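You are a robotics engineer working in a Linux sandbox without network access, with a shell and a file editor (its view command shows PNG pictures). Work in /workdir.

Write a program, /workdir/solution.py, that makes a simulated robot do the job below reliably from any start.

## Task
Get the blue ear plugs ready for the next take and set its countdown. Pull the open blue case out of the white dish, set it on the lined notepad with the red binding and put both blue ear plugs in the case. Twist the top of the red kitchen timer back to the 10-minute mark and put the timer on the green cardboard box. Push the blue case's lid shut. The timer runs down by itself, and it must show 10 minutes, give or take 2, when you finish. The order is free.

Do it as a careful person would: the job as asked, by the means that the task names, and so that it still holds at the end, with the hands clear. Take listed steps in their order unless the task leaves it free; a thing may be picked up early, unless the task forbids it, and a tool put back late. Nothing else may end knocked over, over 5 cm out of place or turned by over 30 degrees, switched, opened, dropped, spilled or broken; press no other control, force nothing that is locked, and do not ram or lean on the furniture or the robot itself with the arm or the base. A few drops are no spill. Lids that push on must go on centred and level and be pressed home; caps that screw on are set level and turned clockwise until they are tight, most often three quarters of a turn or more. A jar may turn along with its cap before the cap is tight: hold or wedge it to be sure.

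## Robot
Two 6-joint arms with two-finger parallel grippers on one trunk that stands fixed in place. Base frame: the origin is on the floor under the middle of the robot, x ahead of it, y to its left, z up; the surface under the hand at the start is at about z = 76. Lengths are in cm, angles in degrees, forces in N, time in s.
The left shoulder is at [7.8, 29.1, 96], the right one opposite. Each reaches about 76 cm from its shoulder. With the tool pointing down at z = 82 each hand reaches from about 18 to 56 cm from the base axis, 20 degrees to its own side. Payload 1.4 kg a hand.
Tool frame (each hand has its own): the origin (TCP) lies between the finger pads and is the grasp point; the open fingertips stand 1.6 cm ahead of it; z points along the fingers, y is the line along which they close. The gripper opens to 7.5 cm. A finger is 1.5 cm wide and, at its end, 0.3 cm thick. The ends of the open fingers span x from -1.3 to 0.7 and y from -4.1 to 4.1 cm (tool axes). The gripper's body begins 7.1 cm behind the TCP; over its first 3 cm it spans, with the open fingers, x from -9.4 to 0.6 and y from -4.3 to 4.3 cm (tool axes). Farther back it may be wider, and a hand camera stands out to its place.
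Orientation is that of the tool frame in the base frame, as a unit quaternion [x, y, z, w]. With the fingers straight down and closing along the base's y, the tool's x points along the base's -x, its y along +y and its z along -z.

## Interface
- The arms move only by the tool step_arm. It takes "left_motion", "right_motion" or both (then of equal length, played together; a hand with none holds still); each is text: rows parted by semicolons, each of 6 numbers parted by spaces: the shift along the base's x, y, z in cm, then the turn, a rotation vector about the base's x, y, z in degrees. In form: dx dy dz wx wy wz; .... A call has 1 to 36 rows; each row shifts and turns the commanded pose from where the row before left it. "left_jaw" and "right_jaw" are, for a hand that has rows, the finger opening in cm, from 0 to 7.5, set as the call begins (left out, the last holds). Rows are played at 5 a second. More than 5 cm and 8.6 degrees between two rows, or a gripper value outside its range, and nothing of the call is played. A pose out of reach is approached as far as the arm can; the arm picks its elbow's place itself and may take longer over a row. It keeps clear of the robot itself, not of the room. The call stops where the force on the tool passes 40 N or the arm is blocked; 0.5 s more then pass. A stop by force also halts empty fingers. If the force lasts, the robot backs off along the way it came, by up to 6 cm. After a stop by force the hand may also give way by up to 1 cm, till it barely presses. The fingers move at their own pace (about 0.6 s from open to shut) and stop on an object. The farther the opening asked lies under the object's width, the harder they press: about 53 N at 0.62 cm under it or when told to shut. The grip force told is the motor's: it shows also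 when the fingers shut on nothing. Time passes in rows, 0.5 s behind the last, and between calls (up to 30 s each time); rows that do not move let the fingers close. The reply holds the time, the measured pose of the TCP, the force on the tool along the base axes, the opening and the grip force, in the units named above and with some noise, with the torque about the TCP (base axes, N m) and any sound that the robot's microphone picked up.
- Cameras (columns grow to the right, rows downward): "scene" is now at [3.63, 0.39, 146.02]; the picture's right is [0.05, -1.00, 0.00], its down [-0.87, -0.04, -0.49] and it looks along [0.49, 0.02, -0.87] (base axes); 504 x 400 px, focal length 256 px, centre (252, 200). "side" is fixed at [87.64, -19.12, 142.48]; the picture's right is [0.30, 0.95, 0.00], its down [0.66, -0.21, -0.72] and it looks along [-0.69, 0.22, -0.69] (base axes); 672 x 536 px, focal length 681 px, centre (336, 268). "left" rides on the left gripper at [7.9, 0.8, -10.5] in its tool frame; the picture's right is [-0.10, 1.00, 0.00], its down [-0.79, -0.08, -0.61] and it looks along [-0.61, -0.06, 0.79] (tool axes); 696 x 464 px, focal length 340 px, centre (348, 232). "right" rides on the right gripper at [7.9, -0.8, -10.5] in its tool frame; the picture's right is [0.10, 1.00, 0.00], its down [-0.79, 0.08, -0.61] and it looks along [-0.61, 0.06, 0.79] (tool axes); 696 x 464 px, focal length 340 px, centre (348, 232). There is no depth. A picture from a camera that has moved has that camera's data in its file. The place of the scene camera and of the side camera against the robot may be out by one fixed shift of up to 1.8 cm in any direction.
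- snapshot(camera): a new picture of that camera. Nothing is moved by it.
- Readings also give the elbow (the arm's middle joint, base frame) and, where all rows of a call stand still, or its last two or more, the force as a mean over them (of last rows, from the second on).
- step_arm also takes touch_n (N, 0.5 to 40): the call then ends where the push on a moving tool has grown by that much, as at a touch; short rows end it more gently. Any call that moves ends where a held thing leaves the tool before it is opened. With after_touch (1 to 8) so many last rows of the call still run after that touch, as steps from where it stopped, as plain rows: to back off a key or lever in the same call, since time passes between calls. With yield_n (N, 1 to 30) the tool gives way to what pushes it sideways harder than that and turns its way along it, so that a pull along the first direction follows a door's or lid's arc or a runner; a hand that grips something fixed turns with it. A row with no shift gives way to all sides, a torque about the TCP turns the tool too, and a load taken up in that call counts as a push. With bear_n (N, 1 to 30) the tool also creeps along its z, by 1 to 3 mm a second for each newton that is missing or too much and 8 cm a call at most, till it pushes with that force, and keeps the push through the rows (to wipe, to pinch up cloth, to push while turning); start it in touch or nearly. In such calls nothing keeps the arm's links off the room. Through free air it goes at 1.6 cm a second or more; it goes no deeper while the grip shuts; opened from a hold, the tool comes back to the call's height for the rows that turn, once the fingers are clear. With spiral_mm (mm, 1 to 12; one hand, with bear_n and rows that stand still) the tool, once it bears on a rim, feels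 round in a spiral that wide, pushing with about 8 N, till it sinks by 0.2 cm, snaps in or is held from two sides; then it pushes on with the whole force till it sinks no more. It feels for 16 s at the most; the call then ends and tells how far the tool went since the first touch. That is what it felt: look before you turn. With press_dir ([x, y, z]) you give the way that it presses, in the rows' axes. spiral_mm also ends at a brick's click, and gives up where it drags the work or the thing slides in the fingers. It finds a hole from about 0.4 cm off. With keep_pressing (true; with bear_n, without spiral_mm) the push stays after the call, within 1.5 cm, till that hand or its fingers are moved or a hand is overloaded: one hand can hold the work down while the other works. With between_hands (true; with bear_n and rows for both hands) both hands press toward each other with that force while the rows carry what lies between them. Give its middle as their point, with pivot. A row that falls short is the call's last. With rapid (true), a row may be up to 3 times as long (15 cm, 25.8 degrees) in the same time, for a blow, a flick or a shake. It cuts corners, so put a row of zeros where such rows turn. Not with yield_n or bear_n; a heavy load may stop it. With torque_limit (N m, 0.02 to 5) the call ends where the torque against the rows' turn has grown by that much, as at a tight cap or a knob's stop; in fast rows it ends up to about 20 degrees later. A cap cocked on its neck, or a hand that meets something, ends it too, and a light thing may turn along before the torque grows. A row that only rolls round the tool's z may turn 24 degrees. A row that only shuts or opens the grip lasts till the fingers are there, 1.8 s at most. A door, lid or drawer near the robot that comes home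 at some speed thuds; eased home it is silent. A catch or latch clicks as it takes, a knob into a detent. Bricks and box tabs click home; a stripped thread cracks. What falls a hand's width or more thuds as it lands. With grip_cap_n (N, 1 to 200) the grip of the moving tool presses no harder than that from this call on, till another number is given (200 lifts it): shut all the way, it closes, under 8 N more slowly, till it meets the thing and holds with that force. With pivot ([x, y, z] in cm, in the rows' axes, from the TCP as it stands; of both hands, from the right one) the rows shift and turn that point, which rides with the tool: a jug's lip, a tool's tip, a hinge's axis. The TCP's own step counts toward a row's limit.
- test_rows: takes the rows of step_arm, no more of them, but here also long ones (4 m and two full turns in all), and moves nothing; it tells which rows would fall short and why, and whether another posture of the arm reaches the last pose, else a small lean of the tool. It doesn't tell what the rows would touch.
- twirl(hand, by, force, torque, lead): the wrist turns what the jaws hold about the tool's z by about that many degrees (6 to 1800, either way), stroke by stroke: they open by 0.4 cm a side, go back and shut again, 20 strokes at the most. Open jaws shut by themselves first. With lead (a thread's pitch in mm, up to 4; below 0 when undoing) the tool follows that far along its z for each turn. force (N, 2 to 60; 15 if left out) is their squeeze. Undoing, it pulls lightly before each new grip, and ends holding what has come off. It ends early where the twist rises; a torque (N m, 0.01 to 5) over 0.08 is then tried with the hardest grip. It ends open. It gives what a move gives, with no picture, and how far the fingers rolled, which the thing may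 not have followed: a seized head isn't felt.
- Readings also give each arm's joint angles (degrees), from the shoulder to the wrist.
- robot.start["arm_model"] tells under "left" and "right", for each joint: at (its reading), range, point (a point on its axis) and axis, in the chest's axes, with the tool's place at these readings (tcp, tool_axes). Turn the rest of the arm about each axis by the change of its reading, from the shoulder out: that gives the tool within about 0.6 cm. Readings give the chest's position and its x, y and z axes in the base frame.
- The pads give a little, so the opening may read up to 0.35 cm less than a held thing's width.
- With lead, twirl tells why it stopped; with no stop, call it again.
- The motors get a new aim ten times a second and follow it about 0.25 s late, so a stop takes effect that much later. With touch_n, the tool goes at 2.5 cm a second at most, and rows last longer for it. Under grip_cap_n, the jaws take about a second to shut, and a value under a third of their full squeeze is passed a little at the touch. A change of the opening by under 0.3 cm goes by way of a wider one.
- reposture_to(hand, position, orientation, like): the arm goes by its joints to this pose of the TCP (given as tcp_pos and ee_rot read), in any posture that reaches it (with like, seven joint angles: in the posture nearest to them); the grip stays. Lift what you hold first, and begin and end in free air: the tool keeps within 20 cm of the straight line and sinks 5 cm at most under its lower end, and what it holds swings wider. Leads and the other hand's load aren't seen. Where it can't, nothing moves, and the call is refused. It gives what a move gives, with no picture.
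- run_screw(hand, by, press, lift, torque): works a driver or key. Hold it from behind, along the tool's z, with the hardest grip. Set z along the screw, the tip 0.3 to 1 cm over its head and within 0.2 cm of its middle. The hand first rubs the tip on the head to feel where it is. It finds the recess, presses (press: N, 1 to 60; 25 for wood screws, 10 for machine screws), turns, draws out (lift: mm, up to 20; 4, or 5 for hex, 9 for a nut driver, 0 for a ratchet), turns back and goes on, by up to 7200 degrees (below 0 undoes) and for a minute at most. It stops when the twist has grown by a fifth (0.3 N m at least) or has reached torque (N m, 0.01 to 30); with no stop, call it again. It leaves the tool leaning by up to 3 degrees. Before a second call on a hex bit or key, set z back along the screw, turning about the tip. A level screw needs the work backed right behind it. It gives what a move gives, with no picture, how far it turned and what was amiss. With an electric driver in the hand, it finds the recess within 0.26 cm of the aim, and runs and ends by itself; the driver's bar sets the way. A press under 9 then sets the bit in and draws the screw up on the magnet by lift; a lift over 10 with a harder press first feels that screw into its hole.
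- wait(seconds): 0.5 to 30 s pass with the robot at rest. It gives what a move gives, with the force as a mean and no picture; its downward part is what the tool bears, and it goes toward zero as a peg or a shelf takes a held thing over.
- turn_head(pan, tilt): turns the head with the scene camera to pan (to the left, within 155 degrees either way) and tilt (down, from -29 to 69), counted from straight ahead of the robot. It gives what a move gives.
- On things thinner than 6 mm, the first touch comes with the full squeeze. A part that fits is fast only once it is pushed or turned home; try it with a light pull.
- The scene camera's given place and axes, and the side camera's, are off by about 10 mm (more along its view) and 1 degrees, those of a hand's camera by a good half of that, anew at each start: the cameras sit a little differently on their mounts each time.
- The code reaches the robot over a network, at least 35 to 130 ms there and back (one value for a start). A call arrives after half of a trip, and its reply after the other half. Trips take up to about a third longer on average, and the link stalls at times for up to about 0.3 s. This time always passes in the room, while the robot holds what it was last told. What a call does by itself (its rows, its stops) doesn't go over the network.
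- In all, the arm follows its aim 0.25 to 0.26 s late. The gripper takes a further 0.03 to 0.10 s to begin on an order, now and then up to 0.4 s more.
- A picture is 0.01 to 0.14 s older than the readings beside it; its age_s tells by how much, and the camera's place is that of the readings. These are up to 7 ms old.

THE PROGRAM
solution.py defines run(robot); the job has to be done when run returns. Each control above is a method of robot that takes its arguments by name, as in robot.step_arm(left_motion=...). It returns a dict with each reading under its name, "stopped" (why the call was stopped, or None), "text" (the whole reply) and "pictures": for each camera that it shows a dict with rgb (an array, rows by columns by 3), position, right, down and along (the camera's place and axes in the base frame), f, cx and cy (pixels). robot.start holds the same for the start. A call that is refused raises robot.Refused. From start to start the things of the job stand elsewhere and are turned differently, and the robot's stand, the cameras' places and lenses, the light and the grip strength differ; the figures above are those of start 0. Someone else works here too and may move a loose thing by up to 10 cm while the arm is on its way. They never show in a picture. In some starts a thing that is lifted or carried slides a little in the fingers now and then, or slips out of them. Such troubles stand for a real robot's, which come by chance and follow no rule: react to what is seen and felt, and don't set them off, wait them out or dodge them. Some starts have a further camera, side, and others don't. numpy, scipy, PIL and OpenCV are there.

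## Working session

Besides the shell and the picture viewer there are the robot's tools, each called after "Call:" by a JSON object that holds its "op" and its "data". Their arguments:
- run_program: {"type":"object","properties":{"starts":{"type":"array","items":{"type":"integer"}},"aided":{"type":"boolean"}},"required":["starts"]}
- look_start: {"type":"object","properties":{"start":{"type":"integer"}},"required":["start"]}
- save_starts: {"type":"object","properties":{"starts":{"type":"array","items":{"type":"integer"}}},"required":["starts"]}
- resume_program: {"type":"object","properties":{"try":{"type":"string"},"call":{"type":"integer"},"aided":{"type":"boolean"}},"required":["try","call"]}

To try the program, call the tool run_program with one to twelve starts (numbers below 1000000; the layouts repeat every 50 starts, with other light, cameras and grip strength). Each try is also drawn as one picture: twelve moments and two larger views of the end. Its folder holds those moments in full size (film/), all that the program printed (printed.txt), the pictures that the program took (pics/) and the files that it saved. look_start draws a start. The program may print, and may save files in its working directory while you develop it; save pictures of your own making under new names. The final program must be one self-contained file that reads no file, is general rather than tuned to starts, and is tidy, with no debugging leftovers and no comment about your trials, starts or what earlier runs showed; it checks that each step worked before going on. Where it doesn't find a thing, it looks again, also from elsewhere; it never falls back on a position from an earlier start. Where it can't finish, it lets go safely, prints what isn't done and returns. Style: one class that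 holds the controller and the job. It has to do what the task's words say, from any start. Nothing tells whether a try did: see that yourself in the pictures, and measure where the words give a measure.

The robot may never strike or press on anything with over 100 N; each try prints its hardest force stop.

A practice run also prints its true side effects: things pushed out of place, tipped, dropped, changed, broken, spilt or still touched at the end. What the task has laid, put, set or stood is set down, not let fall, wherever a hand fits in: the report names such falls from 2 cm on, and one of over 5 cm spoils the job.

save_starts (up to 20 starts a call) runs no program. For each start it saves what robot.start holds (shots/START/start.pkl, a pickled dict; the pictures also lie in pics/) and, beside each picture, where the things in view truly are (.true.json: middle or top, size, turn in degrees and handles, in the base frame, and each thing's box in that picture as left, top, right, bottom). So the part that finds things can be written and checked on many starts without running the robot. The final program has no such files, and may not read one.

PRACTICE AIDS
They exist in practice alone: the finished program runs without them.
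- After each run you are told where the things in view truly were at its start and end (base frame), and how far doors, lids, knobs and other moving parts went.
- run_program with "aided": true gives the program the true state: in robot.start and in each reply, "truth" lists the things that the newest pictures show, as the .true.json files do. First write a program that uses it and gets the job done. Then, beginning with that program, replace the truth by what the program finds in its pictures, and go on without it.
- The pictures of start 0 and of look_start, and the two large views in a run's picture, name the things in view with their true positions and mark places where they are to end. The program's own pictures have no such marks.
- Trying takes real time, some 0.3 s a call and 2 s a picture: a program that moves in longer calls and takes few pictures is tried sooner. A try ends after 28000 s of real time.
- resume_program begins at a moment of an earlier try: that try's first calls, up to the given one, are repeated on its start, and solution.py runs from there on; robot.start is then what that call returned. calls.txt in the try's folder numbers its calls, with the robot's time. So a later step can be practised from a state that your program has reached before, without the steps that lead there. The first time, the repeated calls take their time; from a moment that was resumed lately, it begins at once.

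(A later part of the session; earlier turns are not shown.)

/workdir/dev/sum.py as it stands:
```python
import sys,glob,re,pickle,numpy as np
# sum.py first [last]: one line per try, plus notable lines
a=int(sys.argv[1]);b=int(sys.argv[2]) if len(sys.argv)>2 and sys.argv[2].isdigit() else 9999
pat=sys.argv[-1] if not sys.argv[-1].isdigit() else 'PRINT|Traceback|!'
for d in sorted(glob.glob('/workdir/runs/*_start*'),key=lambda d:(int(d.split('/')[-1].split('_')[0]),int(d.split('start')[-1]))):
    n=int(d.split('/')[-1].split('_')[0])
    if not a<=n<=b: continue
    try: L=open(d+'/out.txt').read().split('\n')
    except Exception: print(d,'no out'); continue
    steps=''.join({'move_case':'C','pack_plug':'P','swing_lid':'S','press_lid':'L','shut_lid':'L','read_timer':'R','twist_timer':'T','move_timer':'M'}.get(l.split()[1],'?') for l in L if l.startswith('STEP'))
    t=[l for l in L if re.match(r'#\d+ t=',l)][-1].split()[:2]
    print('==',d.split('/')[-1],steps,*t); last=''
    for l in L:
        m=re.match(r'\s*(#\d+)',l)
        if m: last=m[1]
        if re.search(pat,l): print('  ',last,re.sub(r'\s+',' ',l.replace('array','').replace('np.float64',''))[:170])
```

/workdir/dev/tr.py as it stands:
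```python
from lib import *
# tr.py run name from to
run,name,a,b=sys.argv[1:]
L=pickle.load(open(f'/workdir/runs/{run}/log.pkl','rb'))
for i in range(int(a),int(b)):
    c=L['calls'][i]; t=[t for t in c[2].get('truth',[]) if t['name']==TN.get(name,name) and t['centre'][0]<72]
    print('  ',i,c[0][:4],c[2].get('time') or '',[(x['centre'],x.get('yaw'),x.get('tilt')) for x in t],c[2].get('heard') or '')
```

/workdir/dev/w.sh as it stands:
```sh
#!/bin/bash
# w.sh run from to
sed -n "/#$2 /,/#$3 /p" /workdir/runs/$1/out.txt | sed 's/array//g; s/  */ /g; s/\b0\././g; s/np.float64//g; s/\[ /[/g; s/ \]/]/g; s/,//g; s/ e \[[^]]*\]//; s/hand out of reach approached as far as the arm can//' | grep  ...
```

Call:
{"op": "run_program", "data": {"starts": [37,38,75,67,89,76,82,66,72,55,51,78], "aided": true}}

```text
start 37: the program ran to its end; ended at 197 s after 164 calls; force stops 0; side effects: none; picture: runs/022_start37/film.png
truly, at the start (base frame, cm): ear plug case middle [55.0, 9.0, 77.6], turned -90.0 degrees; test log pad middle [40.7, 4.9, 76.3], turned -5.0 degrees; two-flange ear plug middle [21.7, 17.0, 76.5], turned 32.0 degrees; two-flange ear plug middle [25.4, 10.8, 76.6], turned -65.0 degrees; dial middle [41.0, -15.0, 80.8], turned to 104.3 degrees (shut 0.0, open 355.0); kitchen timer middle [41.0, -15.0, 77.7], turned -90.0 degrees; large ear plug box middle [55.6, -11.9, 77.3], turned 3.0 degrees; ear plug case lid middle [51.7, 9.0, 80.1], turned to 120.0 degrees (shut 0.0, open 170.0); drying dish middle [55.0, 9.0, 77.2], turned -90.0 degrees
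truly, at the end (base frame, cm): ear plug case middle [40.8, 5.1, 77.5], turned -126.0 degrees; test log pad middle [40.7, 4.9, 76.3], turned -5.0 degrees; two-flange ear plug middle [40.5, 4.4, 77.4], turned -35.0 degrees; two-flange ear plug middle [41.0, 5.4, 77.4], turned -35.0 degrees; dial middle [55.4, -12.0, 83.4], turned to 58.5 degrees (shut 0.0, open 355.0); kitchen timer middle [55.4, -12.0, 80.3], turned -80.0 degrees; large ear plug box middle [55.6, -11.9, 77.3], turned 3.0 degrees; ear plug case lid middle [40.8, 5.0, 78.7], turned to -0.0 degrees (shut 0.0, open 170.0); mobile phone middle [50.3, -50.5, 108.4], turned -112.0 degrees; table tripod middle [55.1, -42.8, 94.2], turned -90.0 degrees; pocket camera middle [55.0, -45.1, 109.4], turned -112.0 degrees; camera head middle [55.3, -44.6, 114.6], turned to -0.0 degrees (shut -45.0, open 45.0); camera swivel arm middle [55.6, -43.5, 114.3], turned to -0.0 degrees (shut -90.0, open 90.0); demonstration ear block middle [51.5, 63.4, 78.1], turned -90.0 degrees; camera cable middle [66.4, -38.1, 89.2]
truly, parts that move: dial turns from 0 (shut) to 355 (open) degrees: 104.3 at the start, 58.5 to 104.3 on the way, 58.5 at the end; ear plug case lid turns from 0 (shut) to 170 (open) degrees: 120 at the start, -0 to 120.1 on the way, -0 at the end; camera swivel arm turns from -90 (shut) to 90 (open) degrees: -0 at the start, -0 to -0 on the way, -0 at the end; camera head turns from -45 (shut) to 45 (open) degrees: -0 at the start, -0 to -0 on the way, -0 at the end; right mouse button slides from 0 (shut) to 1 (open) mm: -0 at the start, -0 to -0 on the way, -0 at the end; ear plug case lid turns from 0 (shut) to 170 (open) degrees: 120 at the start, 120 to 120 on the way, 120 at the end; ear plug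 case lid turns from 0 (shut) to 170 (open) degrees: 26 at the start, 26 to 26 on the way, 26 at the end; ear plug case lid turns from 0 (shut) to 170 (open) degrees: 120 at the start, 120 to 120 on the way, 120 at the end
Done; the timer shows 9.7 minutes.

start 38: the program ran to its end; ended at 191 s after 160 calls; force stops 0; side effects: none; picture: runs/022_start38/film.png
truly, at the start (base frame, cm): ear plug case middle [60.0, 4.0, 77.6], turned -90.0 degrees; test log pad middle [43.1, 7.7, 76.3], turned 100.0 degrees; two-flange ear plug middle [30.4, 11.6, 76.6], turned -160.0 degrees; two-flange ear plug middle [26.7, 0.9, 76.6], turned 85.0 degrees; dial middle [46.0, -20.0, 80.8], turned to 104.1 degrees (shut 0.0, open 355.0); kitchen timer middle [46.0, -20.0, 77.7], turned -90.0 degrees; large ear plug box middle [59.0, -33.1, 77.3], turned -73.0 degrees; ear plug case lid middle [56.7, 4.0, 80.1], turned to 120.0 degrees (shut 0.0, open 170.0); demonstration ear block middle [56.5, 58.4, 78.1], turned -90.0 degrees; table tripod middle [60.1, -47.7, 94.2], turned -90.0 degrees; pocket camera middle [60.0, -50.1, 109.4], turned -112.0 degrees; drying dish middle [60.0, 4.0, 77.2], turned -90.0 degrees; camera record button middle [61.7, -50.0, 107.6], slid to -0.0 (shut 0.0, open 0.1); camera swivel arm middle [60.6, -48.5, 114.3], turned to -0.0 degrees (shut -90.0, open 90.0); camera power button middle [61.2, -51.3, 107.6], slid to -0.0 (shut 0.0, open 0.1); mobile phone middle [55.3, -55.4, 108.4], turned -112.0 degrees
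truly, at the end (base frame, cm): ear plug case middle [42.7, 7.7, 77.5], turned -124.0 degrees; test log pad middle [43.1, 7.7, 76.3], turned 100.0 degrees; two-flange ear plug middle [42.3, 7.2, 77.4], turned 142.0 degrees; two-flange ear plug middle [43.0, 8.1, 77.4], turned 144.0 degrees; dial middle [58.7, -33.1, 83.4], turned to 59.5 degrees (shut 0.0, open 355.0); kitchen timer middle [58.7, -33.1, 80.3], turned -100.0 degrees; large ear plug box middle [59.1, -33.1, 77.3], turned -73.0 degrees; ear plug case lid middle [42.7, 7.7, 78.7], turned to -0.0 degrees (shut 0.0, open 170.0); mobile phone middle [55.3, -55.4, 108.4], turned -112.0 degrees; table tripod middle [60.1, -47.7, 94.2], turned -90.0 degrees; pocket camera middle [60.0, -50.1, 109.4], turned -112.0 degrees; camera power button middle [61.2, -51.3, 107.6], slid to -0.0 (shut 0.0, open 0.1); camera record button middle [61.7, -50.0, 107.6], slid to -0.0 (shut 0.0, open 0.1); camera head middle [60.3, -49.5, 114.6], turned to -0.0 degrees (shut -45.0, open 45.0); camera swivel arm middle [60.6, -48.5, 114.3], turned to -0.0 degrees (shut -90.0, open 90.0); small camera plug middle [62.7, -51.2, 105.9], turned -112.0 degrees
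truly, parts that move: dial turns from 0 (shut) to 355 (open) degrees: 104.1 at the start, 59.5 to 104.1 on the way, 59.5 at the end; ear plug case lid turns from 0 (shut) to 170 (open) degrees: 120 at the start, -0 to 120.2 on the way, -0 at the end; camera record button slides from 0 (shut) to 1 (open) mm: -0 at the start, -0 to -0 on the way, -0 at the end; camera swivel arm turns from -90 (shut) to 90 (open) degrees: -0 at the start, -0 to -0 on the way, -0 at the end; camera power button slides from 0 (shut) to 1 (open) mm: -0 at the start, -0 to -0 on the way, -0 at the end; camera head turns from -45 (shut) to 45 (open) degrees: -0 at the start, -0 to -0 on the way, -0 at the end; right mouse button slides from 0 (shut) to 1 (open) mm: -0 at the start, -0 to -0 on the way, -0 at the end; mouse wheel turns from 0 (shut) to 360 (open) degrees: -0 at the start, -0 to -0 on the way, -0 at the end
Done; the timer shows 10.0 minutes.

start 75: the program ran to its end; ended at 193 s after 160 calls; force stops 0; side effects: none; picture: runs/022_start75/film.png
truly, at the start (base frame, cm): ear plug case middle [50.0, 9.0, 77.6], turned -90.0 degrees; test log pad middle [35.1, 4.5, 76.3], turned -7.0 degrees; two-flange ear plug middle [21.8, 7.4, 76.6], turned -17.0 degrees; two-flange ear plug middle [25.5, 4.2, 76.6], turned 6.0 degrees; dial middle [36.0, -15.0, 80.8], turned to 104.2 degrees (shut 0.0, open 355.0); kitchen timer middle [36.0, -15.0, 77.7], turned -90.0 degrees; large ear plug box middle [56.2, -10.2, 77.3], turned 95.0 degrees; ear plug case lid middle [46.7, 9.0, 80.1], turned to 120.0 degrees (shut 0.0, open 170.0); drying dish middle [50.0, 9.0, 77.2], turned -90.0 degrees; table tripod middle [50.1, -42.8, 94.2], turned -90.0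 degrees; pocket camera middle [50.0, -45.1, 109.4], turned -112.0 degrees; right mouse button middle [64.8, -25.4, 78.5], slid to -0.0 (shut 0.0, open 0.1); camera cable middle [61.4, -38.1, 89.2]; camera swivel arm middle [50.6, -43.5, 114.3], turned to -0.0 degrees (shut -90.0, open 90.0); camera head middle [50.3, -44.6, 114.6], turned to -0.0 degrees (shut -45.0, open 45.0); laptop power plug middle [66.3, -31.8, 83.8], turned -154.0 degrees
truly, at the end (base frame, cm): ear plug case middle [36.0, 3.0, 77.5], turned -121.0 degrees; test log pad middle [35.1, 4.5, 76.3], turned -7.0 degrees; two-flange ear plug middle [36.0, 2.3, 77.4], turned -15.0 degrees; two-flange ear plug middle [36.5, 3.3, 77.4], turned 140.0 degrees; dial middle [55.9, -10.6, 83.4], turned to 59.8 degrees (shut 0.0, open 355.0); kitchen timer middle [55.9, -10.6, 80.3], turned -80.0 degrees; large ear plug box middle [56.2, -10.2, 77.3], turned 95.0 degrees; ear plug case lid middle [36.1, 3.0, 78.7], turned to -0.0 degrees (shut 0.0, open 170.0); mobile phone middle [45.3, -50.5, 108.4], turned -112.0 degrees; table tripod middle [50.1, -42.8, 94.2], turned -90.0 degrees; pocket camera middle [50.0, -45.1, 109.4], turned -112.0 degrees; camera head middle [50.3, -44.6, 114.6], turned to -0.0 degrees (shut -45.0, open 45.0); camera swivel arm middle [50.6, -43.5, 114.3], turned to -0.0 degrees (shut -90.0, open 90.0); demonstration ear block middle [46.5, 63.4, 78.1], turned -90.0 degrees; camera cable middle [61.4, -38.1, 89.2]; laptop lid middle [70.3, -49.8, 96.6], turned to 113.5 degrees (shut 0.0, open 135.0)
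truly, parts that move: dial turns from 0 (shut) to 355 (open) degrees: 104.2 at the start, 59.8 to 104.2 on the way, 59.8 at the end; ear plug case lid turns from 0 (shut) to 170 (open) degrees: 120 at the start, -0 to 121.4 on the way, -0 at the end; right mouse button slides from 0 (shut) to 1 (open) mm: -0 at the start, -0 to -0 on the way, -0 at the end; camera swivel arm turns from -90 (shut) to 90 (open) degrees: -0 at the start, -0 to -0 on the way, -0 at the end; camera head turns from -45 (shut) to 45 (open) degrees: -0 at the start, -0 to -0 on the way, -0 at the end; mouse wheel turns from 0 (shut) to 360 (open) degrees: -0 at the start, -0 to -0 on the way, -0 at the end; laptop lid turns from 0 (shut) to 135 (open) degrees: 113.5 at the start, 113.5 to 113.5 on the way, 113.5 at the end; ear plug case lid turns from 0 (shut) to 170 (open) degrees: 120 at the start, 120 to 120 on the way, 120 at the end
Done; the timer shows 10.0 minutes.

start 67: the program ran to its end; ended at 187 s after 151 calls; force stops 0; side effects: none; picture: runs/022_start67/film.png
truly, at the start (base frame, cm): ear plug case middle [55.0, 4.0, 77.6], turned -90.0 degrees; test log pad middle [32.3, -2.4, 76.3], turned 178.0 degrees; two-flange ear plug middle [26.5, 15.8, 76.6], turned 125.0 degrees; two-flange ear plug middle [20.9, 2.6, 76.6], turned 167.0 degrees; dial middle [41.0, -20.0, 80.8], turned to 104.2 degrees (shut 0.0, open 355.0); kitchen timer middle [41.0, -20.0, 77.7], turned -90.0 degrees; large ear plug box middle [51.9, -15.7, 77.3], turned 92.0 degrees; ear plug case lid middle [51.7, 4.0, 80.1], turned to 120.0 degrees (shut 0.0, open 170.0); drying dish middle [55.0, 4.0, 77.2], turned -90.0 degrees; table tripod middle [55.1, -47.7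, 94.2], turned -90.0 degrees; pocket camera middle [55.0, -50.1, 109.4], turned -112.0 degrees
truly, at the end (base frame, cm): ear plug case middle [32.7, -2.1, 77.5], turned -133.0 degrees; test log pad middle [32.3, -2.4, 76.3], turned 178.0 degrees; two-flange ear plug middle [33.2, -1.7, 77.4], turned 146.0 degrees; two-flange ear plug middle [32.6, -2.6, 77.4], turned 152.0 degrees; dial middle [52.0, -15.9, 83.4], turned to 58.3 degrees (shut 0.0, open 355.0); kitchen timer middle [52.0, -15.9, 80.3], turned -75.0 degrees; large ear plug box middle [51.9, -15.7, 77.3], turned 92.0 degrees; ear plug case lid middle [32.8, -2.1, 78.7], turned to -0.0 degrees (shut 0.0, open 170.0); mobile phone middle [50.3, -55.4, 108.4], turned -112.0 degrees; table tripod middle [55.1, -47.7, 94.2], turned -90.0 degrees; pocket camera middle [55.0, -50.1, 109.4], turned -112.0 degrees; camera power button middle [56.2, -51.3, 107.6], slid to -0.0 (shut 0.0, open 0.1); camera record button middle [56.7, -50.0, 107.6], slid to -0.0 (shut 0.0, open 0.1); camera head middle [55.3, -49.5, 114.6], turned to -0.0 degrees (shut -45.0, open 45.0); camera swivel arm middle [55.6, -48.5, 114.3], turned to -0.0 degrees (shut -90.0, open 90.0); small camera plug middle [57.7, -51.2, 105.9], turned -112.0 degrees
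truly, parts that move: dial turns from 0 (shut) to 355 (open) degrees: 104.2 at the start, 58.3 to 104.2 on the way, 58.3 at the end; ear plug case lid turns from 0 (shut) to 170 (open) degrees: 120 at the start, -0 to 120.2 on the way, -0 at the end; camera record button slides from 0 (shut) to 1 (open) mm: -0 at the start, -0 to -0 on the way, -0 at the end; camera swivel arm turns from -90 (shut) to 90 (open) degrees: -0 at the start, -0 to -0 on the way, -0 at the end; right mouse button slides from 0 (shut) to 1 (open) mm: -0 at the start, -0 to -0 on the way, -0 at the end; camera head turns from -45 (shut) to 45 (open) degrees: -0 at the start, -0 to -0 on the way, -0 at the end; camera power button slides from 0 (shut) to 1 (open) mm: -0 at the start, -0 to -0 on the way, -0 at the end; mouse wheel turns from 0 (shut) to 360 (open) degrees: -0 at the start, -0 to -0 on the way, -0 at the end
Setback: the timer is no longer where it was
Done; the timer shows 9.8 minutes.

start 89: the program ran to its end; ended at 199 s after 169 calls; force stops 0; side effects: none; picture: runs/022_start89/film.png
truly, at the start (base frame, cm): ear plug case middle [55.0, 9.0, 77.6], turned -90.0 degrees; test log pad middle [38.3, 3.7, 76.3], turned -171.0 degrees; two-flange ear plug middle [25.6, 4.1, 76.6], turned -131.0 degrees; two-flange ear plug middle [20.1, 5.9, 76.6], turned -17.0 degrees; dial middle [41.0, -15.0, 80.8], turned to 104.1 degrees (shut 0.0, open 355.0); kitchen timer middle [41.0, -15.0, 77.7], turned -90.0 degrees; large ear plug box middle [57.1, -11.5, 77.3], turned 141.0 degrees; ear plug case lid middle [51.7, 9.0, 80.1], turned to 120.0 degrees (shut 0.0, open 170.0); demonstration ear block middle [51.5, 63.4, 78.1], turned -90.0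 degrees; drying dish middle [55.0, 9.0, 77.2], turned -90.0 degrees
truly, at the end (base frame, cm): ear plug case middle [38.7, 4.0, 77.5], turned -123.0 degrees; test log pad middle [38.3, 3.7, 76.3], turned -171.0 degrees; two-flange ear plug middle [39.0, 4.3, 77.4], turned 151.0 degrees; two-flange ear plug middle [38.2, 3.5, 77.4], turned -30.0 degrees; dial middle [56.6, -11.6, 83.4], turned to 58.7 degrees (shut 0.0, open 355.0); kitchen timer middle [56.6, -11.6, 80.3], turned -80.0 degrees; large ear plug box middle [57.1, -11.5, 77.3], turned 141.0 degrees; ear plug case lid middle [38.7, 3.9, 78.7], turned to -0.0 degrees (shut 0.0, open 170.0); mobile phone middle [50.3, -50.5, 108.4], turned -112.0 degrees; table tripod middle [55.1, -42.8, 94.2], turned -90.0 degrees; pocket camera middle [55.0, -45.1, 109.4], turned -112.0 degrees; small camera plug middle [57.7, -46.2, 105.9], turned -112.0 degrees; camera head middle [55.3, -44.6, 114.6], turned to -0.0 degrees (shut -45.0, open 45.0); camera swivel arm middle [55.6, -43.5, 114.3], turned to -0.0 degrees (shut -90.0, open 90.0); demonstration ear block middle [51.5, 63.4, 78.1], turned -90.0 degrees; camera cable middle [66.4, -38.1, 89.2]
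truly, parts that move: dial turns from 0 (shut) to 355 (open) degrees: 104.1 at the start, 58.7 to 104.1 on the way, 58.7 at the end; ear plug case lid turns from 0 (shut) to 170 (open) degrees: 120 at the start, -0 to 120.1 on the way, -0 at the end; camera swivel arm turns from -90 (shut) to 90 (open) degrees: -0 at the start, -0 to -0 on the way, -0 at the end; camera head turns from -45 (shut) to 45 (open) degrees: -0 at the start, -0 to -0 on the way, -0 at the end; ear plug case lid turns from 0 (shut) to 170 (open) degrees: 120 at the start, 120 to 120 on the way, 120 at the end; ear plug case lid turns from 0 (shut) to 170 (open) degrees: 26 at the start, 26 to 26 on the way, 26 at the end; ear plug case lid turns from 0 (shut) to 170 (open) degrees: 120 at the start, 120 to 120 on the way, 120 at the end; right mouse button slides from 0 (shut) to 1 (open) mm: -0 at the start, -0 to -0 on the way, -0 at the end
Done; the timer shows 9.8 minutes.

start 76: the program ran to its end; ended at 300 s after 216 calls; force stops 1, the hardest at 40 N; side effects: blue case tipped; blue case was dropped, not set down; ear plug case was let fall 21 cm into its place; picture: runs/022_start76/film.png
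truly, at the start (base frame, cm): ear plug case middle [50.0, 14.0, 77.6], turned -90.0 degrees; test log pad middle [24.3, 16.8, 76.3], turned -99.0 degrees; two-flange ear plug middle [22.4, 6.5, 76.6], turned 81.0 degrees; two-flange ear plug middle [25.5, -2.0, 76.6], turned -28.0 degrees; dial middle [36.0, -10.0, 80.8], turned to 104.2 degrees (shut 0.0, open 355.0); kitchen timer middle [36.0, -10.0, 77.7], turned -90.0 degrees; large ear plug box middle [57.1, -6.2, 77.3], turned -74.0 degrees; ear plug case lid middle [46.7, 14.0, 80.1], turned to 120.0 degrees (shut 0.0, open 170.0); drying dish middle [50.0, 14.0, 77.2], turned -90.0 degrees; table tripod middle [50.1, -37.8, 94.2], turned -90.0 degrees; pocket camera middle [50.0, -40.1, 109.4], turned -112.0 degrees
truly, at the end (base frame, cm): ear plug case middle [30.0, -50.7, 77.9], turned -61.0 degrees; test log pad middle [24.3, 16.8, 76.3], turned -99.0 degrees; two-flange ear plug middle [29.7, -50.5, 77.8], turned 121.0 degrees; two-flange ear plug middle [30.1, -50.8, 77.0], turned -37.0 degrees; dial middle [56.5, -7.0, 83.4], turned to 60.5 degrees (shut 0.0, open 355.0); kitchen timer middle [56.5, -7.0, 80.3], turned -90.0 degrees; large ear plug box middle [57.1, -6.2, 77.3], turned -74.0 degrees; ear plug case lid middle [27.7, -52.0, 77.9], turned to 44.7 degrees (shut 0.0, open 170.0); right mouse button middle [64.8, -20.4, 78.5], slid to -0.0 (shut 0.0, open 0.1); mouse wheel middle [65.5, -21.6, 78.4], turned to -0.0 degrees (shut 0.0, open 360.0); computer mouse middle [67.4, -20.1, 77.7], turned -141.0 degrees; left mouse button middle [66.6, -22.6, 78.5], slid to -0.0 (shut 0.0, open 0.1); drying dish middle [50.0, 14.0, 77.2], turned -90.0 degrees; usb plug middle [74.0, -22.6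, 80.6], turned -154.0 degrees; camera cable middle [61.4, -33.1, 89.2]; pen button middle [82.9, -18.5, 76.5], slid to -0.0 (shut 0.0, open 0.5)
truly, parts that move: dial turns from 0 (shut) to 355 (open) degrees: 104.2 at the start, 60.5 to 104.2 on the way, 60.5 at the end; ear plug case lid turns from 0 (shut) to 170 (open) degrees: 120 at the start, 40.5 to 120.3 on the way, 44.7 at the end; camera swivel arm turns from -90 (shut) to 90 (open) degrees: -0 at the start, -0 to -0 on the way, -0 at the end; camera head turns from -45 (shut) to 45 (open) degrees: -0 at the start, -0 to -0 on the way, -0 at the end; right mouse button slides from 0 (shut) to 1 (open) mm: -0 at the start, -0 to -0 on the way, -0 at the end; laptop lid turns from 0 (shut) to 135 (open) degrees: 113.5 at the start, 113.5 to 113.5 on the way, 113.5 at the end; ear plug case lid turns from 0 (shut) to 170 (open) degrees: 120 at the start, 120 to 120 on the way, 120 at the end; ear plug case lid turns from 0 (shut) to 170 (open) degrees: 26 at the start, 26 to 26 on the way, 26 at the end
Setback: the right hand did not get there: stopped in row 9 (right hand): the force on the tool passed its limit at 40 N (the readings are from after the stop); the commanded pose is now the measured one
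Setback: the case is not to be seen where it was
Setback: the case is not to be seen where it was
Setback: the case is not to be seen where it was
Setback: the case is not to be seen where it was
Setback: the case is not to be seen where it was
Setback: the case is not to be seen where it was
Setback: the case is not to be seen where it was
Setback: the case is not to be seen where it was
Setback: the case is not to be seen where it was
Setback: the case is not to be seen where it was
Setback: the case is not to be seen where it was
Setback: the case is not to be seen where it was
Setback: the case is not to be seen where it was
Setback: the case is not to be seen where it was
Setback: the case is not to be seen where it was
Not done: the case is not on the notepad; the lid is not shut

start 82: the program ran to its end; ended at 211 s after 155 calls; force stops 0; side effects: none; picture: runs/022_start82/film.png
truly, at the start (base frame, cm): ear plug case middle [50.0, 9.0, 77.6], turned -90.0 degrees; test log pad middle [31.6, 5.0, 76.3], turned -65.0 degrees; two-flange ear plug middle [20.5, 3.6, 76.6], turned 106.0 degrees; two-flange ear plug middle [25.1, -13.2, 76.6], turned -82.0 degrees; dial middle [36.0, -15.0, 80.8], turned to 104.2 degrees (shut 0.0, open 355.0); kitchen timer middle [36.0, -15.0, 77.7], turned -90.0 degrees; large ear plug box middle [51.2, -4.3, 77.3], turned 126.0 degrees; ear plug case lid middle [46.7, 9.0, 80.1], turned to 120.0 degrees (shut 0.0, open 170.0); drying dish middle [50.0, 9.0, 77.2], turned -90.0 degrees; table tripod middle [50.1, -42.8, 94.2], turned -90.0 degrees; pocket camera middle [50.0, -45.1, 109.4], turned -112.0 degrees; camera swivel arm middle [50.6, -43.5, 114.3], turned to -0.0 degrees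 (shut -90.0, open 90.0); camera head middle [50.3, -44.6, 114.6], turned to -0.0 degrees (shut -45.0, open 45.0); mobile phone middle [45.3, -50.5, 108.4], turned -112.0 degrees; camera cable middle [61.4, -38.1, 89.2]; right mouse button middle [64.8, -25.4, 78.5], slid to -0.0 (shut 0.0, open 0.1)
truly, at the end (base frame, cm): ear plug case middle [31.7, 5.0, 77.5], turned -139.0 degrees; test log pad middle [31.6, 5.0, 76.3], turned -65.0 degrees; two-flange ear plug middle [31.0, 4.5, 77.4], turned 130.0 degrees; two-flange ear plug middle [32.1, 5.3, 77.4], turned 125.0 degrees; dial middle [50.8, -4.8, 83.4], turned to 55.2 degrees (shut 0.0, open 355.0); kitchen timer middle [50.8, -4.8, 80.3], turned -69.0 degrees; large ear plug box middle [51.2, -4.3, 77.3], turned 126.0 degrees; ear plug case lid middle [31.7, 5.0, 78.7], turned to -0.0 degrees (shut 0.0, open 170.0); mobile phone middle [45.3, -50.5, 108.4], turned -112.0 degrees; table tripod middle [50.1, -42.8, 94.2], turned -90.0 degrees; pocket camera middle [50.0, -45.1, 109.4], turned -112.0 degrees; camera head middle [50.3, -44.6, 114.6], turned to -0.0 degrees (shut -45.0, open 45.0); camera swivel arm middle [50.6, -43.5, 114.3], turned to -0.0 degrees (shut -90.0, open 90.0); demonstration ear block middle [46.5, 63.4, 78.1], turned -90.0 degrees; camera cable middle [61.4, -38.1, 89.2]; laptop lid middle [70.3, -49.8, 96.6], turned to 113.5 degrees (shut 0.0, open 135.0)
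truly, parts that move: dial turns from 0 (shut) to 355 (open) degrees: 104.2 at the start, 55.2 to 104.2 on the way, 55.2 at the end; ear plug case lid turns from 0 (shut) to 170 (open) degrees: 120 at the start, -0 to 120.1 on the way, -0 at the end; camera swivel arm turns from -90 (shut) to 90 (open) degrees: -0 at the start, -0 to -0 on the way, -0 at the end; camera head turns from -45 (shut) to 45 (open) degrees: -0 at the start, -0 to -0 on the way, -0 at the end; right mouse button slides from 0 (shut) to 1 (open) mm: -0 at the start, -0 to -0 on the way, -0 at the end; mouse wheel turns from 0 (shut) to 360 (open) degrees: -0 at the start, -0 to -0 on the way, -0 at the end; laptop lid turns from 0 (shut) to 135 (open) degrees: 113.5 at the start, 113.5 to 113.5 on the way, 113.5 at the end; ear plug case lid turns from 0 (shut) to 170 (open) degrees: 120 at the start, 120 to 120 on the way, 120 at the end
Done; the timer shows 9.3 minutes.

start 66: the program ran to its end; ended at 221 s after 163 calls; force stops 0; side effects: none; picture: runs/022_start66/film.png
truly, at the start (base frame, cm): ear plug case middle [60.0, 9.0, 77.6], turned -90.0 degrees; test log pad middle [44.7, 16.5, 76.3], turned -89.0 degrees; two-flange ear plug middle [45.0, 2.8, 76.6], turned -130.0 degrees; two-flange ear plug middle [46.0, -7.3, 76.6], turned 31.0 degrees; dial middle [46.0, -15.0, 80.8], turned to 104.2 degrees (shut 0.0, open 355.0); kitchen timer middle [46.0, -15.0, 77.7], turned -90.0 degrees; large ear plug box middle [55.5, -17.7, 77.3], turned 9.0 degrees; ear plug case lid middle [56.7, 9.0, 80.1], turned to 120.0 degrees (shut 0.0, open 170.0); drying dish middle [60.0, 9.0, 77.2], turned -90.0 degrees; table tripod middle [60.1, -42.8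, 94.2], turned -90.0 degrees; pocket camera middle [60.0, -45.1, 109.4], turned -112.0 degrees; mobile phone middle [55.3, -50.5, 108.4], turned -112.0 degrees; camera swivel arm middle [60.6, -43.5, 114.3], turned to -0.0 degrees (shut -90.0, open 90.0)
truly, at the end (base frame, cm): ear plug case middle [45.2, 17.0, 77.5], turned -114.0 degrees; test log pad middle [44.7, 16.5, 76.3], turned -89.0 degrees; two-flange ear plug middle [44.7, 16.3, 77.4], turned 146.0 degrees; two-flange ear plug middle [45.4, 17.2, 77.4], turned 157.0 degrees; dial middle [55.2, -17.6, 83.4], turned to 59.3 degrees (shut 0.0, open 355.0); kitchen timer middle [55.2, -17.6, 80.3], turned -90.0 degrees; large ear plug box middle [55.5, -17.7, 77.3], turned 9.0 degrees; ear plug case lid middle [45.3, 17.0, 78.7], turned to -0.0 degrees (shut 0.0, open 170.0); mobile phone middle [55.3, -50.5, 108.4], turned -112.0 degrees; table tripod middle [60.1, -42.8, 94.2], turned -90.0 degrees; pocket camera middle [60.0, -45.1, 109.4], turned -112.0 degrees; camera head middle [60.3, -44.6, 114.6], turned to -0.0 degrees (shut -45.0, open 45.0); camera swivel arm middle [60.6, -43.5, 114.3], turned to -0.0 degrees (shut -90.0, open 90.0); demonstration ear block middle [56.5, 63.4, 78.1], turned -90.0 degrees
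truly, parts that move: dial turns from 0 (shut) to 355 (open) degrees: 104.2 at the start, 59.3 to 104.2 on the way, 59.3 at the end; ear plug case lid turns from 0 (shut) to 170 (open) degrees: 120 at the start, -0 to 120.2 on the way, -0 at the end; camera swivel arm turns from -90 (shut) to 90 (open) degrees: -0 at the start, -0 to -0 on the way, -0 at the end; camera head turns from -45 (shut) to 45 (open) degrees: -0 at the start, -0 to -0 on the way, -0 at the end; ear plug case lid turns from 0 (shut) to 170 (open) degrees: 120 at the start, 120 to 120 on the way, 120 at the end; ear plug case lid turns from 0 (shut) to 170 (open) degrees: 26 at the start, 26 to 26 on the way, 26 at the end; right mouse button slides from 0 (shut) to 1 (open) mm: -0 at the start, -0 to -0 on the way, -0 at the end; ear plug case lid turns from 0 (shut) to 170 (open) degrees: 120 at the start, 120 to 120 on the way, 120 at the end
Done; the timer shows 10.0 minutes.

start 72: the program ran to its end; ended at 191 s after 154 calls; force stops 0; side effects: none; picture: runs/022_start72/film.png
truly, at the start (base frame, cm): ear plug case middle [50.0, 14.0, 77.6], turned -90.0 degrees; test log pad middle [36.3, 6.3, 76.3], turned 179.0 degrees; two-flange ear plug middle [35.0, 26.0, 76.6], turned 130.0 degrees; two-flange ear plug middle [22.1, 15.2, 76.6], turned 173.0 degrees; dial middle [36.0, -10.0, 80.8], turned to 104.2 degrees (shut 0.0, open 355.0); kitchen timer middle [36.0, -10.0, 77.7], turned -90.0 degrees; large ear plug box middle [51.3, -14.4, 77.3], turned -167.0 degrees; ear plug case lid middle [46.7, 14.0, 80.1], turned to 120.0 degrees (shut 0.0, open 170.0); drying dish middle [50.0, 14.0, 77.2], turned -90.0 degrees; table tripod middle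 [50.1, -37.8, 94.2], turned -90.0 degrees; pocket camera middle [50.0, -40.1, 109.4], turned -112.0 degrees; camera swivel arm middle [50.6, -38.5, 114.3], turned to -0.0 degrees (shut -90.0, open 90.0); camera head middle [50.3, -39.6, 114.6], turned to -0.0 degrees (shut -45.0, open 45.0); mobile phone middle [45.3, -45.5, 108.4], turned -112.0 degrees; camera cable middle [61.4, -33.1, 89.2]
truly, at the end (base frame, cm): ear plug case middle [36.6, 6.4, 77.5], turned -116.0 degrees; test log pad middle [36.3, 6.3, 76.3], turned 179.0 degrees; two-flange ear plug middle [36.9, 7.0, 77.4], turned 156.0 degrees; two-flange ear plug middle [36.3, 5.9, 77.4], turned 153.0 degrees; dial middle [51.2, -14.6, 83.4], turned to 59.3 degrees (shut 0.0, open 355.0); kitchen timer middle [51.2, -14.6, 80.3], turned -90.0 degrees; large ear plug box middle [51.3, -14.4, 77.3], turned -167.0 degrees; ear plug case lid middle [36.6, 6.4, 78.7], turned to -0.0 degrees (shut 0.0, open 170.0); mobile phone middle [45.3, -45.5, 108.4], turned -112.0 degrees; table tripod middle [50.1, -37.8, 94.2], turned -90.0 degrees; pocket camera middle [50.0, -40.1, 109.4], turned -112.0 degrees; camera head middle [50.3, -39.6, 114.6], turned to -0.0 degrees (shut -45.0, open 45.0); camera swivel arm middle [50.6, -38.5, 114.3], turned to -0.0 degrees (shut -90.0, open 90.0); demonstration ear block middle [46.5, 68.4, 78.1], turned -90.0 degrees; camera cable middle [61.4, -33.1, 89.2]; laptop lid middle [70.4, -44.8, 96.6], turned to 113.5 degrees (shut 0.0, open 135.0)
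truly, parts that move: dial turns from 0 (shut) to 355 (open) degrees: 104.2 at the start, 59.3 to 104.2 on the way, 59.3 at the end; ear plug case lid turns from 0 (shut) to 170 (open) degrees: 120 at the start, -0 to 120.1 on the way, -0 at the end; camera swivel arm turns from -90 (shut) to 90 (open) degrees: -0 at the start, -0 to -0 on the way, -0 at the end; camera head turns from -45 (shut) to 45 (open) degrees: -0 at the start, -0 to -0 on the way, -0 at the end; right mouse button slides from 0 (shut) to 1 (open) mm: -0 at the start, -0 to -0 on the way, -0 at the end; laptop lid turns from 0 (shut) to 135 (open) degrees: 113.5 at the start, 113.5 to 113.5 on the way, 113.5 at the end; ear plug case lid turns from 0 (shut) to 170 (open) degrees: 120 at the start, 120 to 120 on the way, 120 at the end; ear plug case lid turns from 0 (shut) to 170 (open) degrees: 26 at the start, 26 to 26 on the way, 26 at the end
Done; the timer shows 9.9 minutes.

start 55: the program ran to its end; ended at 201 s after 157 calls; force stops 0; side effects: none; picture: runs/022_start55/film.png
truly, at the start (base frame, cm): ear plug case middle [55.0, 9.0, 77.6], turned -90.0 degrees; test log pad middle [39.8, 12.7, 76.3], turned 92.0 degrees; two-flange ear plug middle [23.8, 15.9, 76.6], turned 104.0 degrees; two-flange ear plug middle [39.1, -7.6, 76.6], turned 105.0 degrees; dial middle [41.0, -15.0, 80.8], turned to 104.2 degrees (shut 0.0, open 355.0); kitchen timer middle [41.0, -15.0, 77.7], turned -90.0 degrees; large ear plug box middle [55.1, -25.0, 77.3], turned -32.0 degrees; ear plug case lid middle [51.7, 9.0, 80.1], turned to 120.0 degrees (shut 0.0, open 170.0); drying dish middle [55.0, 9.0, 77.2], turned -90.0 degrees
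truly, at the end (base frame, cm): ear plug case middle [40.3, 12.7, 77.5], turned -121.0 degrees; test log pad middle [39.8, 12.7, 76.3], turned 92.0 degrees; two-flange ear plug middle [39.8, 12.0, 77.4], turned 146.0 degrees; two-flange ear plug middle [40.4, 13.0, 77.4], turned -42.0 degrees; dial middle [55.1, -25.1, 83.4], turned to 55.3 degrees (shut 0.0, open 355.0); kitchen timer middle [55.1, -25.1, 80.3], turned -89.0 degrees; large ear plug box middle [55.1, -25.0, 77.3], turned -32.0 degrees; ear plug case lid middle [40.3, 12.7, 78.7], turned to -0.0 degrees (shut 0.0, open 170.0); mobile phone middle [50.3, -50.5, 108.4], turned -112.0 degrees; table tripod middle [55.1, -42.8, 94.2], turned -90.0 degrees; pocket camera middle [55.0, -45.1, 109.4], turned -112.0 degrees; camera head middle [55.3, -44.6, 114.6], turned to -0.0 degrees (shut -45.0, open 45.0); camera swivel arm middle [55.6, -43.5, 114.3], turned to -0.0 degrees (shut -90.0, open 90.0); demonstration ear block middle [51.5, 63.4, 78.1], turned -90.0 degrees; camera cable middle [66.4, -38.1, 89.2]
truly, parts that move: dial turns from 0 (shut) to 355 (open) degrees: 104.2 at the start, 55.3 to 104.2 on the way, 55.3 at the end; ear plug case lid turns from 0 (shut) to 170 (open) degrees: 120 at the start, -0 to 120.1 on the way, -0 at the end; camera swivel arm turns from -90 (shut) to 90 (open) degrees: -0 at the start, -0 to -0 on the way, -0 at the end; camera head turns from -45 (shut) to 45 (open) degrees: -0 at the start, -0 to -0 on the way, -0 at the end; right mouse button slides from 0 (shut) to 1 (open) mm: -0 at the start, -0 to -0 on the way, -0 at the end; ear plug case lid turns from 0 (shut) to 170 (open) degrees: 120 at the start, 120 to 120 on the way, 120 at the end; ear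 plug case lid turns from 0 (shut) to 170 (open) degrees: 26 at the start, 26 to 26 on the way, 26 at the end; ear plug case lid turns from 0 (shut) to 170 (open) degrees: 120 at the start, 120 to 120 on the way, 120 at the end
Done; the timer shows 9.3 minutes.

start 51: the program ran to its end; ended at 212 s after 161 calls; force stops 0; side effects: none; picture: runs/022_start51/film.png
truly, at the start (base frame, cm): ear plug case middle [55.0, 9.0, 77.6], turned -90.0 degrees; test log pad middle [38.7, 2.8, 76.3], turned 9.0 degrees; two-flange ear plug middle [33.9, 13.7, 76.6], turned -7.0 degrees; two-flange ear plug middle [26.4, 4.1, 76.6], turned 50.0 degrees; dial middle [41.0, -15.0, 80.8], turned to 104.2 degrees (shut 0.0, open 355.0); kitchen timer middle [41.0, -15.0, 77.7], turned -90.0 degrees; large ear plug box middle [58.6, -7.1, 77.3], turned 148.0 degrees; ear plug case lid middle [51.7, 9.0, 80.1], turned to 120.0 degrees (shut 0.0, open 170.0); drying dish middle [55.0, 9.0, 77.2], turned -90.0 degrees; table tripod middle [55.1, -42.8, 94.2], turned -90.0 degrees; pocket camera middle [55.0, -45.1, 109.4], turned -112.0 degrees; camera swivel arm middle [55.6, -43.5, 114.3], turned to -0.0 degrees (shut -90.0, open 90.0); mobile phone middle [50.3, -50.5, 108.4], turned -112.0 degrees; camera head middle [55.3, -44.6, 114.6], turned to -0.0 degrees (shut -45.0, open 45.0)
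truly, at the end (base frame, cm): ear plug case middle [39.8, 2.5, 77.5], turned -125.0 degrees; test log pad middle [38.7, 2.8, 76.3], turned 9.0 degrees; two-flange ear plug middle [40.1, 3.0, 77.4], turned -41.0 degrees; two-flange ear plug middle [39.2, 2.3, 77.4], turned -50.0 degrees; dial middle [58.6, -7.2, 83.4], turned to 59.7 degrees (shut 0.0, open 355.0); kitchen timer middle [58.6, -7.2, 80.3], turned -80.0 degrees; large ear plug box middle [58.6, -7.1, 77.3], turned 148.0 degrees; ear plug case lid middle [39.8, 2.5, 78.7], turned to -0.0 degrees (shut 0.0, open 170.0); mobile phone middle [50.3, -50.5, 108.4], turned -112.0 degrees; table tripod middle [55.1, -42.8, 94.2], turned -90.0 degrees; pocket camera middle [55.0, -45.1, 109.4], turned -112.0 degrees; camera head middle [55.3, -44.6, 114.6], turned to -0.0 degrees (shut -45.0, open 45.0); camera swivel arm middle [55.6, -43.5, 114.3], turned to -0.0 degrees (shut -90.0, open 90.0); demonstration ear block middle [51.5, 63.4, 78.1], turned -90.0 degrees; camera cable middle [66.4, -38.1, 89.2]
truly, parts that move: dial turns from 0 (shut) to 355 (open) degrees: 104.2 at the start, 59.7 to 104.2 on the way, 59.7 at the end; ear plug case lid turns from 0 (shut) to 170 (open) degrees: 120 at the start, -0 to 120.2 on the way, -0 at the end; camera swivel arm turns from -90 (shut) to 90 (open) degrees: -0 at the start, -0 to -0 on the way, -0 at the end; camera head turns from -45 (shut) to 45 (open) degrees: -0 at the start, -0 to -0 on the way, -0 at the end; right mouse button slides from 0 (shut) to 1 (open) mm: -0 at the start, -0 to -0 on the way, -0 at the end; ear plug case lid turns from 0 (shut) to 170 (open) degrees: 120 at the start, 120 to 120 on the way, 120 at the end; ear plug case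 lid turns from 0 (shut) to 170 (open) degrees: 26 at the start, 26 to 26 on the way, 26 at the end; ear plug case lid turns from 0 (shut) to 170 (open) degrees: 120 at the start, 120 to 120 on the way, 120 at the end
Done; the timer shows 9.9 minutes.

start 78: the program ran to its end; ended at 216 s after 162 calls; force stops 0; side effects: none; picture: runs/022_start78/film.png
truly, at the start (base frame, cm): ear plug case middle [60.0, 9.0, 77.6], turned -90.0 degrees; test log pad middle [42.7, 14.7, 76.3], turned -174.0 degrees; two-flange ear plug middle [32.9, 14.9, 76.6], turned -22.0 degrees; two-flange ear plug middle [43.6, -5.3, 76.6], turned 36.0 degrees; dial middle [46.0, -15.0, 80.8], turned to 104.2 degrees (shut 0.0, open 355.0); kitchen timer middle [46.0, -15.0, 77.7], turned -90.0 degrees; large ear plug box middle [63.2, -13.4, 77.3], turned 103.0 degrees; ear plug case lid middle [56.7, 9.0, 80.1], turned to 120.0 degrees (shut 0.0, open 170.0); drying dish middle [60.0, 9.0, 77.2], turned -90.0 degrees; table tripod middle [60.1, -42.8, 94.2], turned -90.0 degrees
truly, at the end (base frame, cm): ear plug case middle [43.1, 14.8, 77.5], turned -99.0 degrees; test log pad middle [42.7, 14.7, 76.3], turned -174.0 degrees; two-flange ear plug middle [43.5, 15.7, 77.5], turned -15.0 degrees; two-flange ear plug middle [43.3, 14.6, 77.4], turned 170.0 degrees; dial middle [62.8, -13.7, 83.4], turned to 56.4 degrees (shut 0.0, open 355.0); kitchen timer middle [62.8, -13.7, 80.3], turned -75.0 degrees; large ear plug box middle [63.2, -13.4, 77.3], turned 103.0 degrees; ear plug case lid middle [43.2, 14.8, 78.7], turned to -0.0 degrees (shut 0.0, open 170.0); mobile phone middle [55.3, -50.5, 108.4], turned -112.0 degrees; table tripod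 middle [60.1, -42.8, 94.2], turned -90.0 degrees; pocket camera middle [60.0, -45.1, 109.4], turned -112.0 degrees; camera head middle [60.3, -44.6, 114.6], turned to -0.0 degrees (shut -45.0, open 45.0); camera swivel arm middle [60.6, -43.5, 114.3], turned to -0.0 degrees (shut -90.0, open 90.0); demonstration ear block middle [56.5, 63.4, 78.1], turned -90.0 degrees
truly, parts that move: dial turns from 0 (shut) to 355 (open) degrees: 104.2 at the start, 56.4 to 104.2 on the way, 56.4 at the end; ear plug case lid turns from 0 (shut) to 170 (open) degrees: 120 at the start, -0 to 120.1 on the way, -0 at the end; camera swivel arm turns from -90 (shut) to 90 (open) degrees: -0 at the start, -0 to -0 on the way, -0 at the end; camera head turns from -45 (shut) to 45 (open) degrees: -0 at the start, -0 to -0 on the way, -0 at the end; ear plug case lid turns from 0 (shut) to 170 (open) degrees: 120 at the start, 120 to 120 on the way, 120 at the end; ear plug case lid turns from 0 (shut) to 170 (open) degrees: 26 at the start, 26 to 26 on the way, 26 at the end; right mouse button slides from 0 (shut) to 1 (open) mm: -0 at the start, -0 to -0 on the way, -0 at the end; ear plug case lid turns from 0 (shut) to 170 (open) degrees: 120 at the start, 120 to 120 on the way, 120 at the end
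Setback: the timer is not to be seen where it was
Done; the timer shows 9.7 minutes.
```

```bash
cd /workdir && python3 dev/sum.py 22 'Setback|Traceback' | cut -c1-90 | uniq -f1 | head -24; grep -n 'choose' runs/022_start76/out.txt | grep -v 'get there' | sed 's/np.float64//' | head -14; n=$(grep -B1 'Setback: the right' runs/022_start76/out.txt | head -1 | sed -E 's/#([0-9]+).*/\1/'); dev/w.sh 022_start76 $((n-8)) $((n+4)) 170; cd dev; python3 tr.py 022_start76 case $((n-3)) $((n+2))
```

```text
== 022_start37 CPPLLLRTM #163 t=196.5
== 022_start38 CPPLLLRTM #159 t=190.5
== 022_start51 CPPLLLRTM #160 t=211.9
== 022_start55 CPPLLLRTM #156 t=200.5
== 022_start66 CPPLLLRTM #162 t=221.0
== 022_start67 CPPLLRTMM #150 t=186.7
   #123 PRINT Setback: the timer is no longer where it was
== 022_start72 CPPLLLRTM #153 t=191.1
== 022_start75 CPPLLLRTM #159 t=193.3
== 022_start76 CPPLLLCCCCCCCCLLLLLLRTM #215 t=300.0
   #102 PRINT Setback: the right hand did not get there: stopped in row 9 (right hand): th
   #119 PRINT Setback: the case is not to be seen where it was
== 022_start78 CPPLLLRTTM #161 t=216.4
   #121 PRINT Setback: the timer is not to be seen where it was
== 022_start82 CPPLLRTM #154 t=211.2
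== 022_start89 CPPLLLRTM #168 t=198.7
13:   choose grasp the case ('left', 0, 10) 0
14:   choose set the case down (0, 2.5, -15) 11
39:   choose take a close look ('left', 0, 0, 9) 28
44:   choose take a plug to the case ('left', 180, 0, 0) 8
81:   choose look into the case ('left', 0, 0) 3
88:   choose take a close look ('left', 0, 0, 9) 34
93:   choose take a plug to the case ('left', 0, 0, 0) 1
130:   choose look into the case ('left', 0, 0) 3
137:   choose swing the lid ('left', 0, 10, (33.96012332519822)) 54
155:   choose swing the lid ('right', 0, -10, (48.95556572325346)) 12
192:   choose take a close look ('right', 0, 0, 9) 27
202:   choose take a close look ('right', 0, 0, 9) 27
210:   choose take a close look ('right', 0, 0, 9) 27
218:   choose take a close look ('right', 0, 0, 9) 27
#94 t=104.1 r [26.27 17.7 85.21] y-47 l-10 F [-6.4 -11.3 -.9] gap 5.4 .0 
 #95 look right cas(3) not(1) plugs [] .4s
#96 t=106.1 r [26.35 18.21 81.39] y-48 l-10 F [.5 -1.6 .8] gap 5.4 .1 
 settle [.26 -.04 .09]
#97 t=106.9 r [26.27 18.2 81.39] y-48 l-10 F [-2.8 -5.3 .4] gap 5.4 .1 
 settle [.17 -.04 .1]
#98 t=107.7 r [26.17 18.22 81.42] y-48 l-10 F [2.2 3.8 1.0] gap 5.4 .1 
 settle [.08 -.02 .13]
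 #99 look right cas(0) not(-6) plugs [] .2s
#100 t=108.7 r [26.2 18.23 81.32] y-48 l-10 F [1.5 2.1 .1] gap 5.4 .1 
#101 t=110.7 r [26.18 18.18 81.23] y-48 l-10 F [-2.3 -2.9 .4] gap 3.7 14.6 
#102 t=113.3 r [27.3 16.8 80.63] y-47 l-56 F [-.9 -.8 -1.2] gap 3.7 14.3 stopped in row 9 (right hand): the force on the tool passed its limit {'stops so far': '1 the har
PRINT Setback: the right hand did not get there: stopped in row 9 (right hand): the force on the tool passed its limit at 40 N (the readings are from after the stop); the
#103 t=120.8 r [27.61 -48.42 103.05] y34 l6 F [2.0 -.4 1.2] gap 3.7 15.4 {'stops so far': '1 the hardest at 40 N'}
 #104 look scene box(-1) tim(-1) dis(1) not(-1) plugs [] .2s
STEP shut_lid
 #105 look scene box(-1) tim(-1) dis(1) not(-0) plugs [] .2s
#106 t=124.5 l [23.44 15.85 92.1] y-30 l-0 F [-3.3 3.7 -.7] gap 7.5 .0 {'stops so far': '1 the hardest at 40 N'}
   99 snap  [([26.5, 16.7, 77.5], -137.0, 0)] 
   100 step 108.7 [([26.5, 16.7, 77.5], -137.0, 0)] 
   101 step 110.7 [([26.5, 16.6, 77.6], -137.0, 1)] 
   102 step 113.3 [([26.0, 16.8, 77.8], -136.0, 4)] 
   103 step 120.8 [([29.3, -47.3, 101.0], -56.0, 57)] 
```

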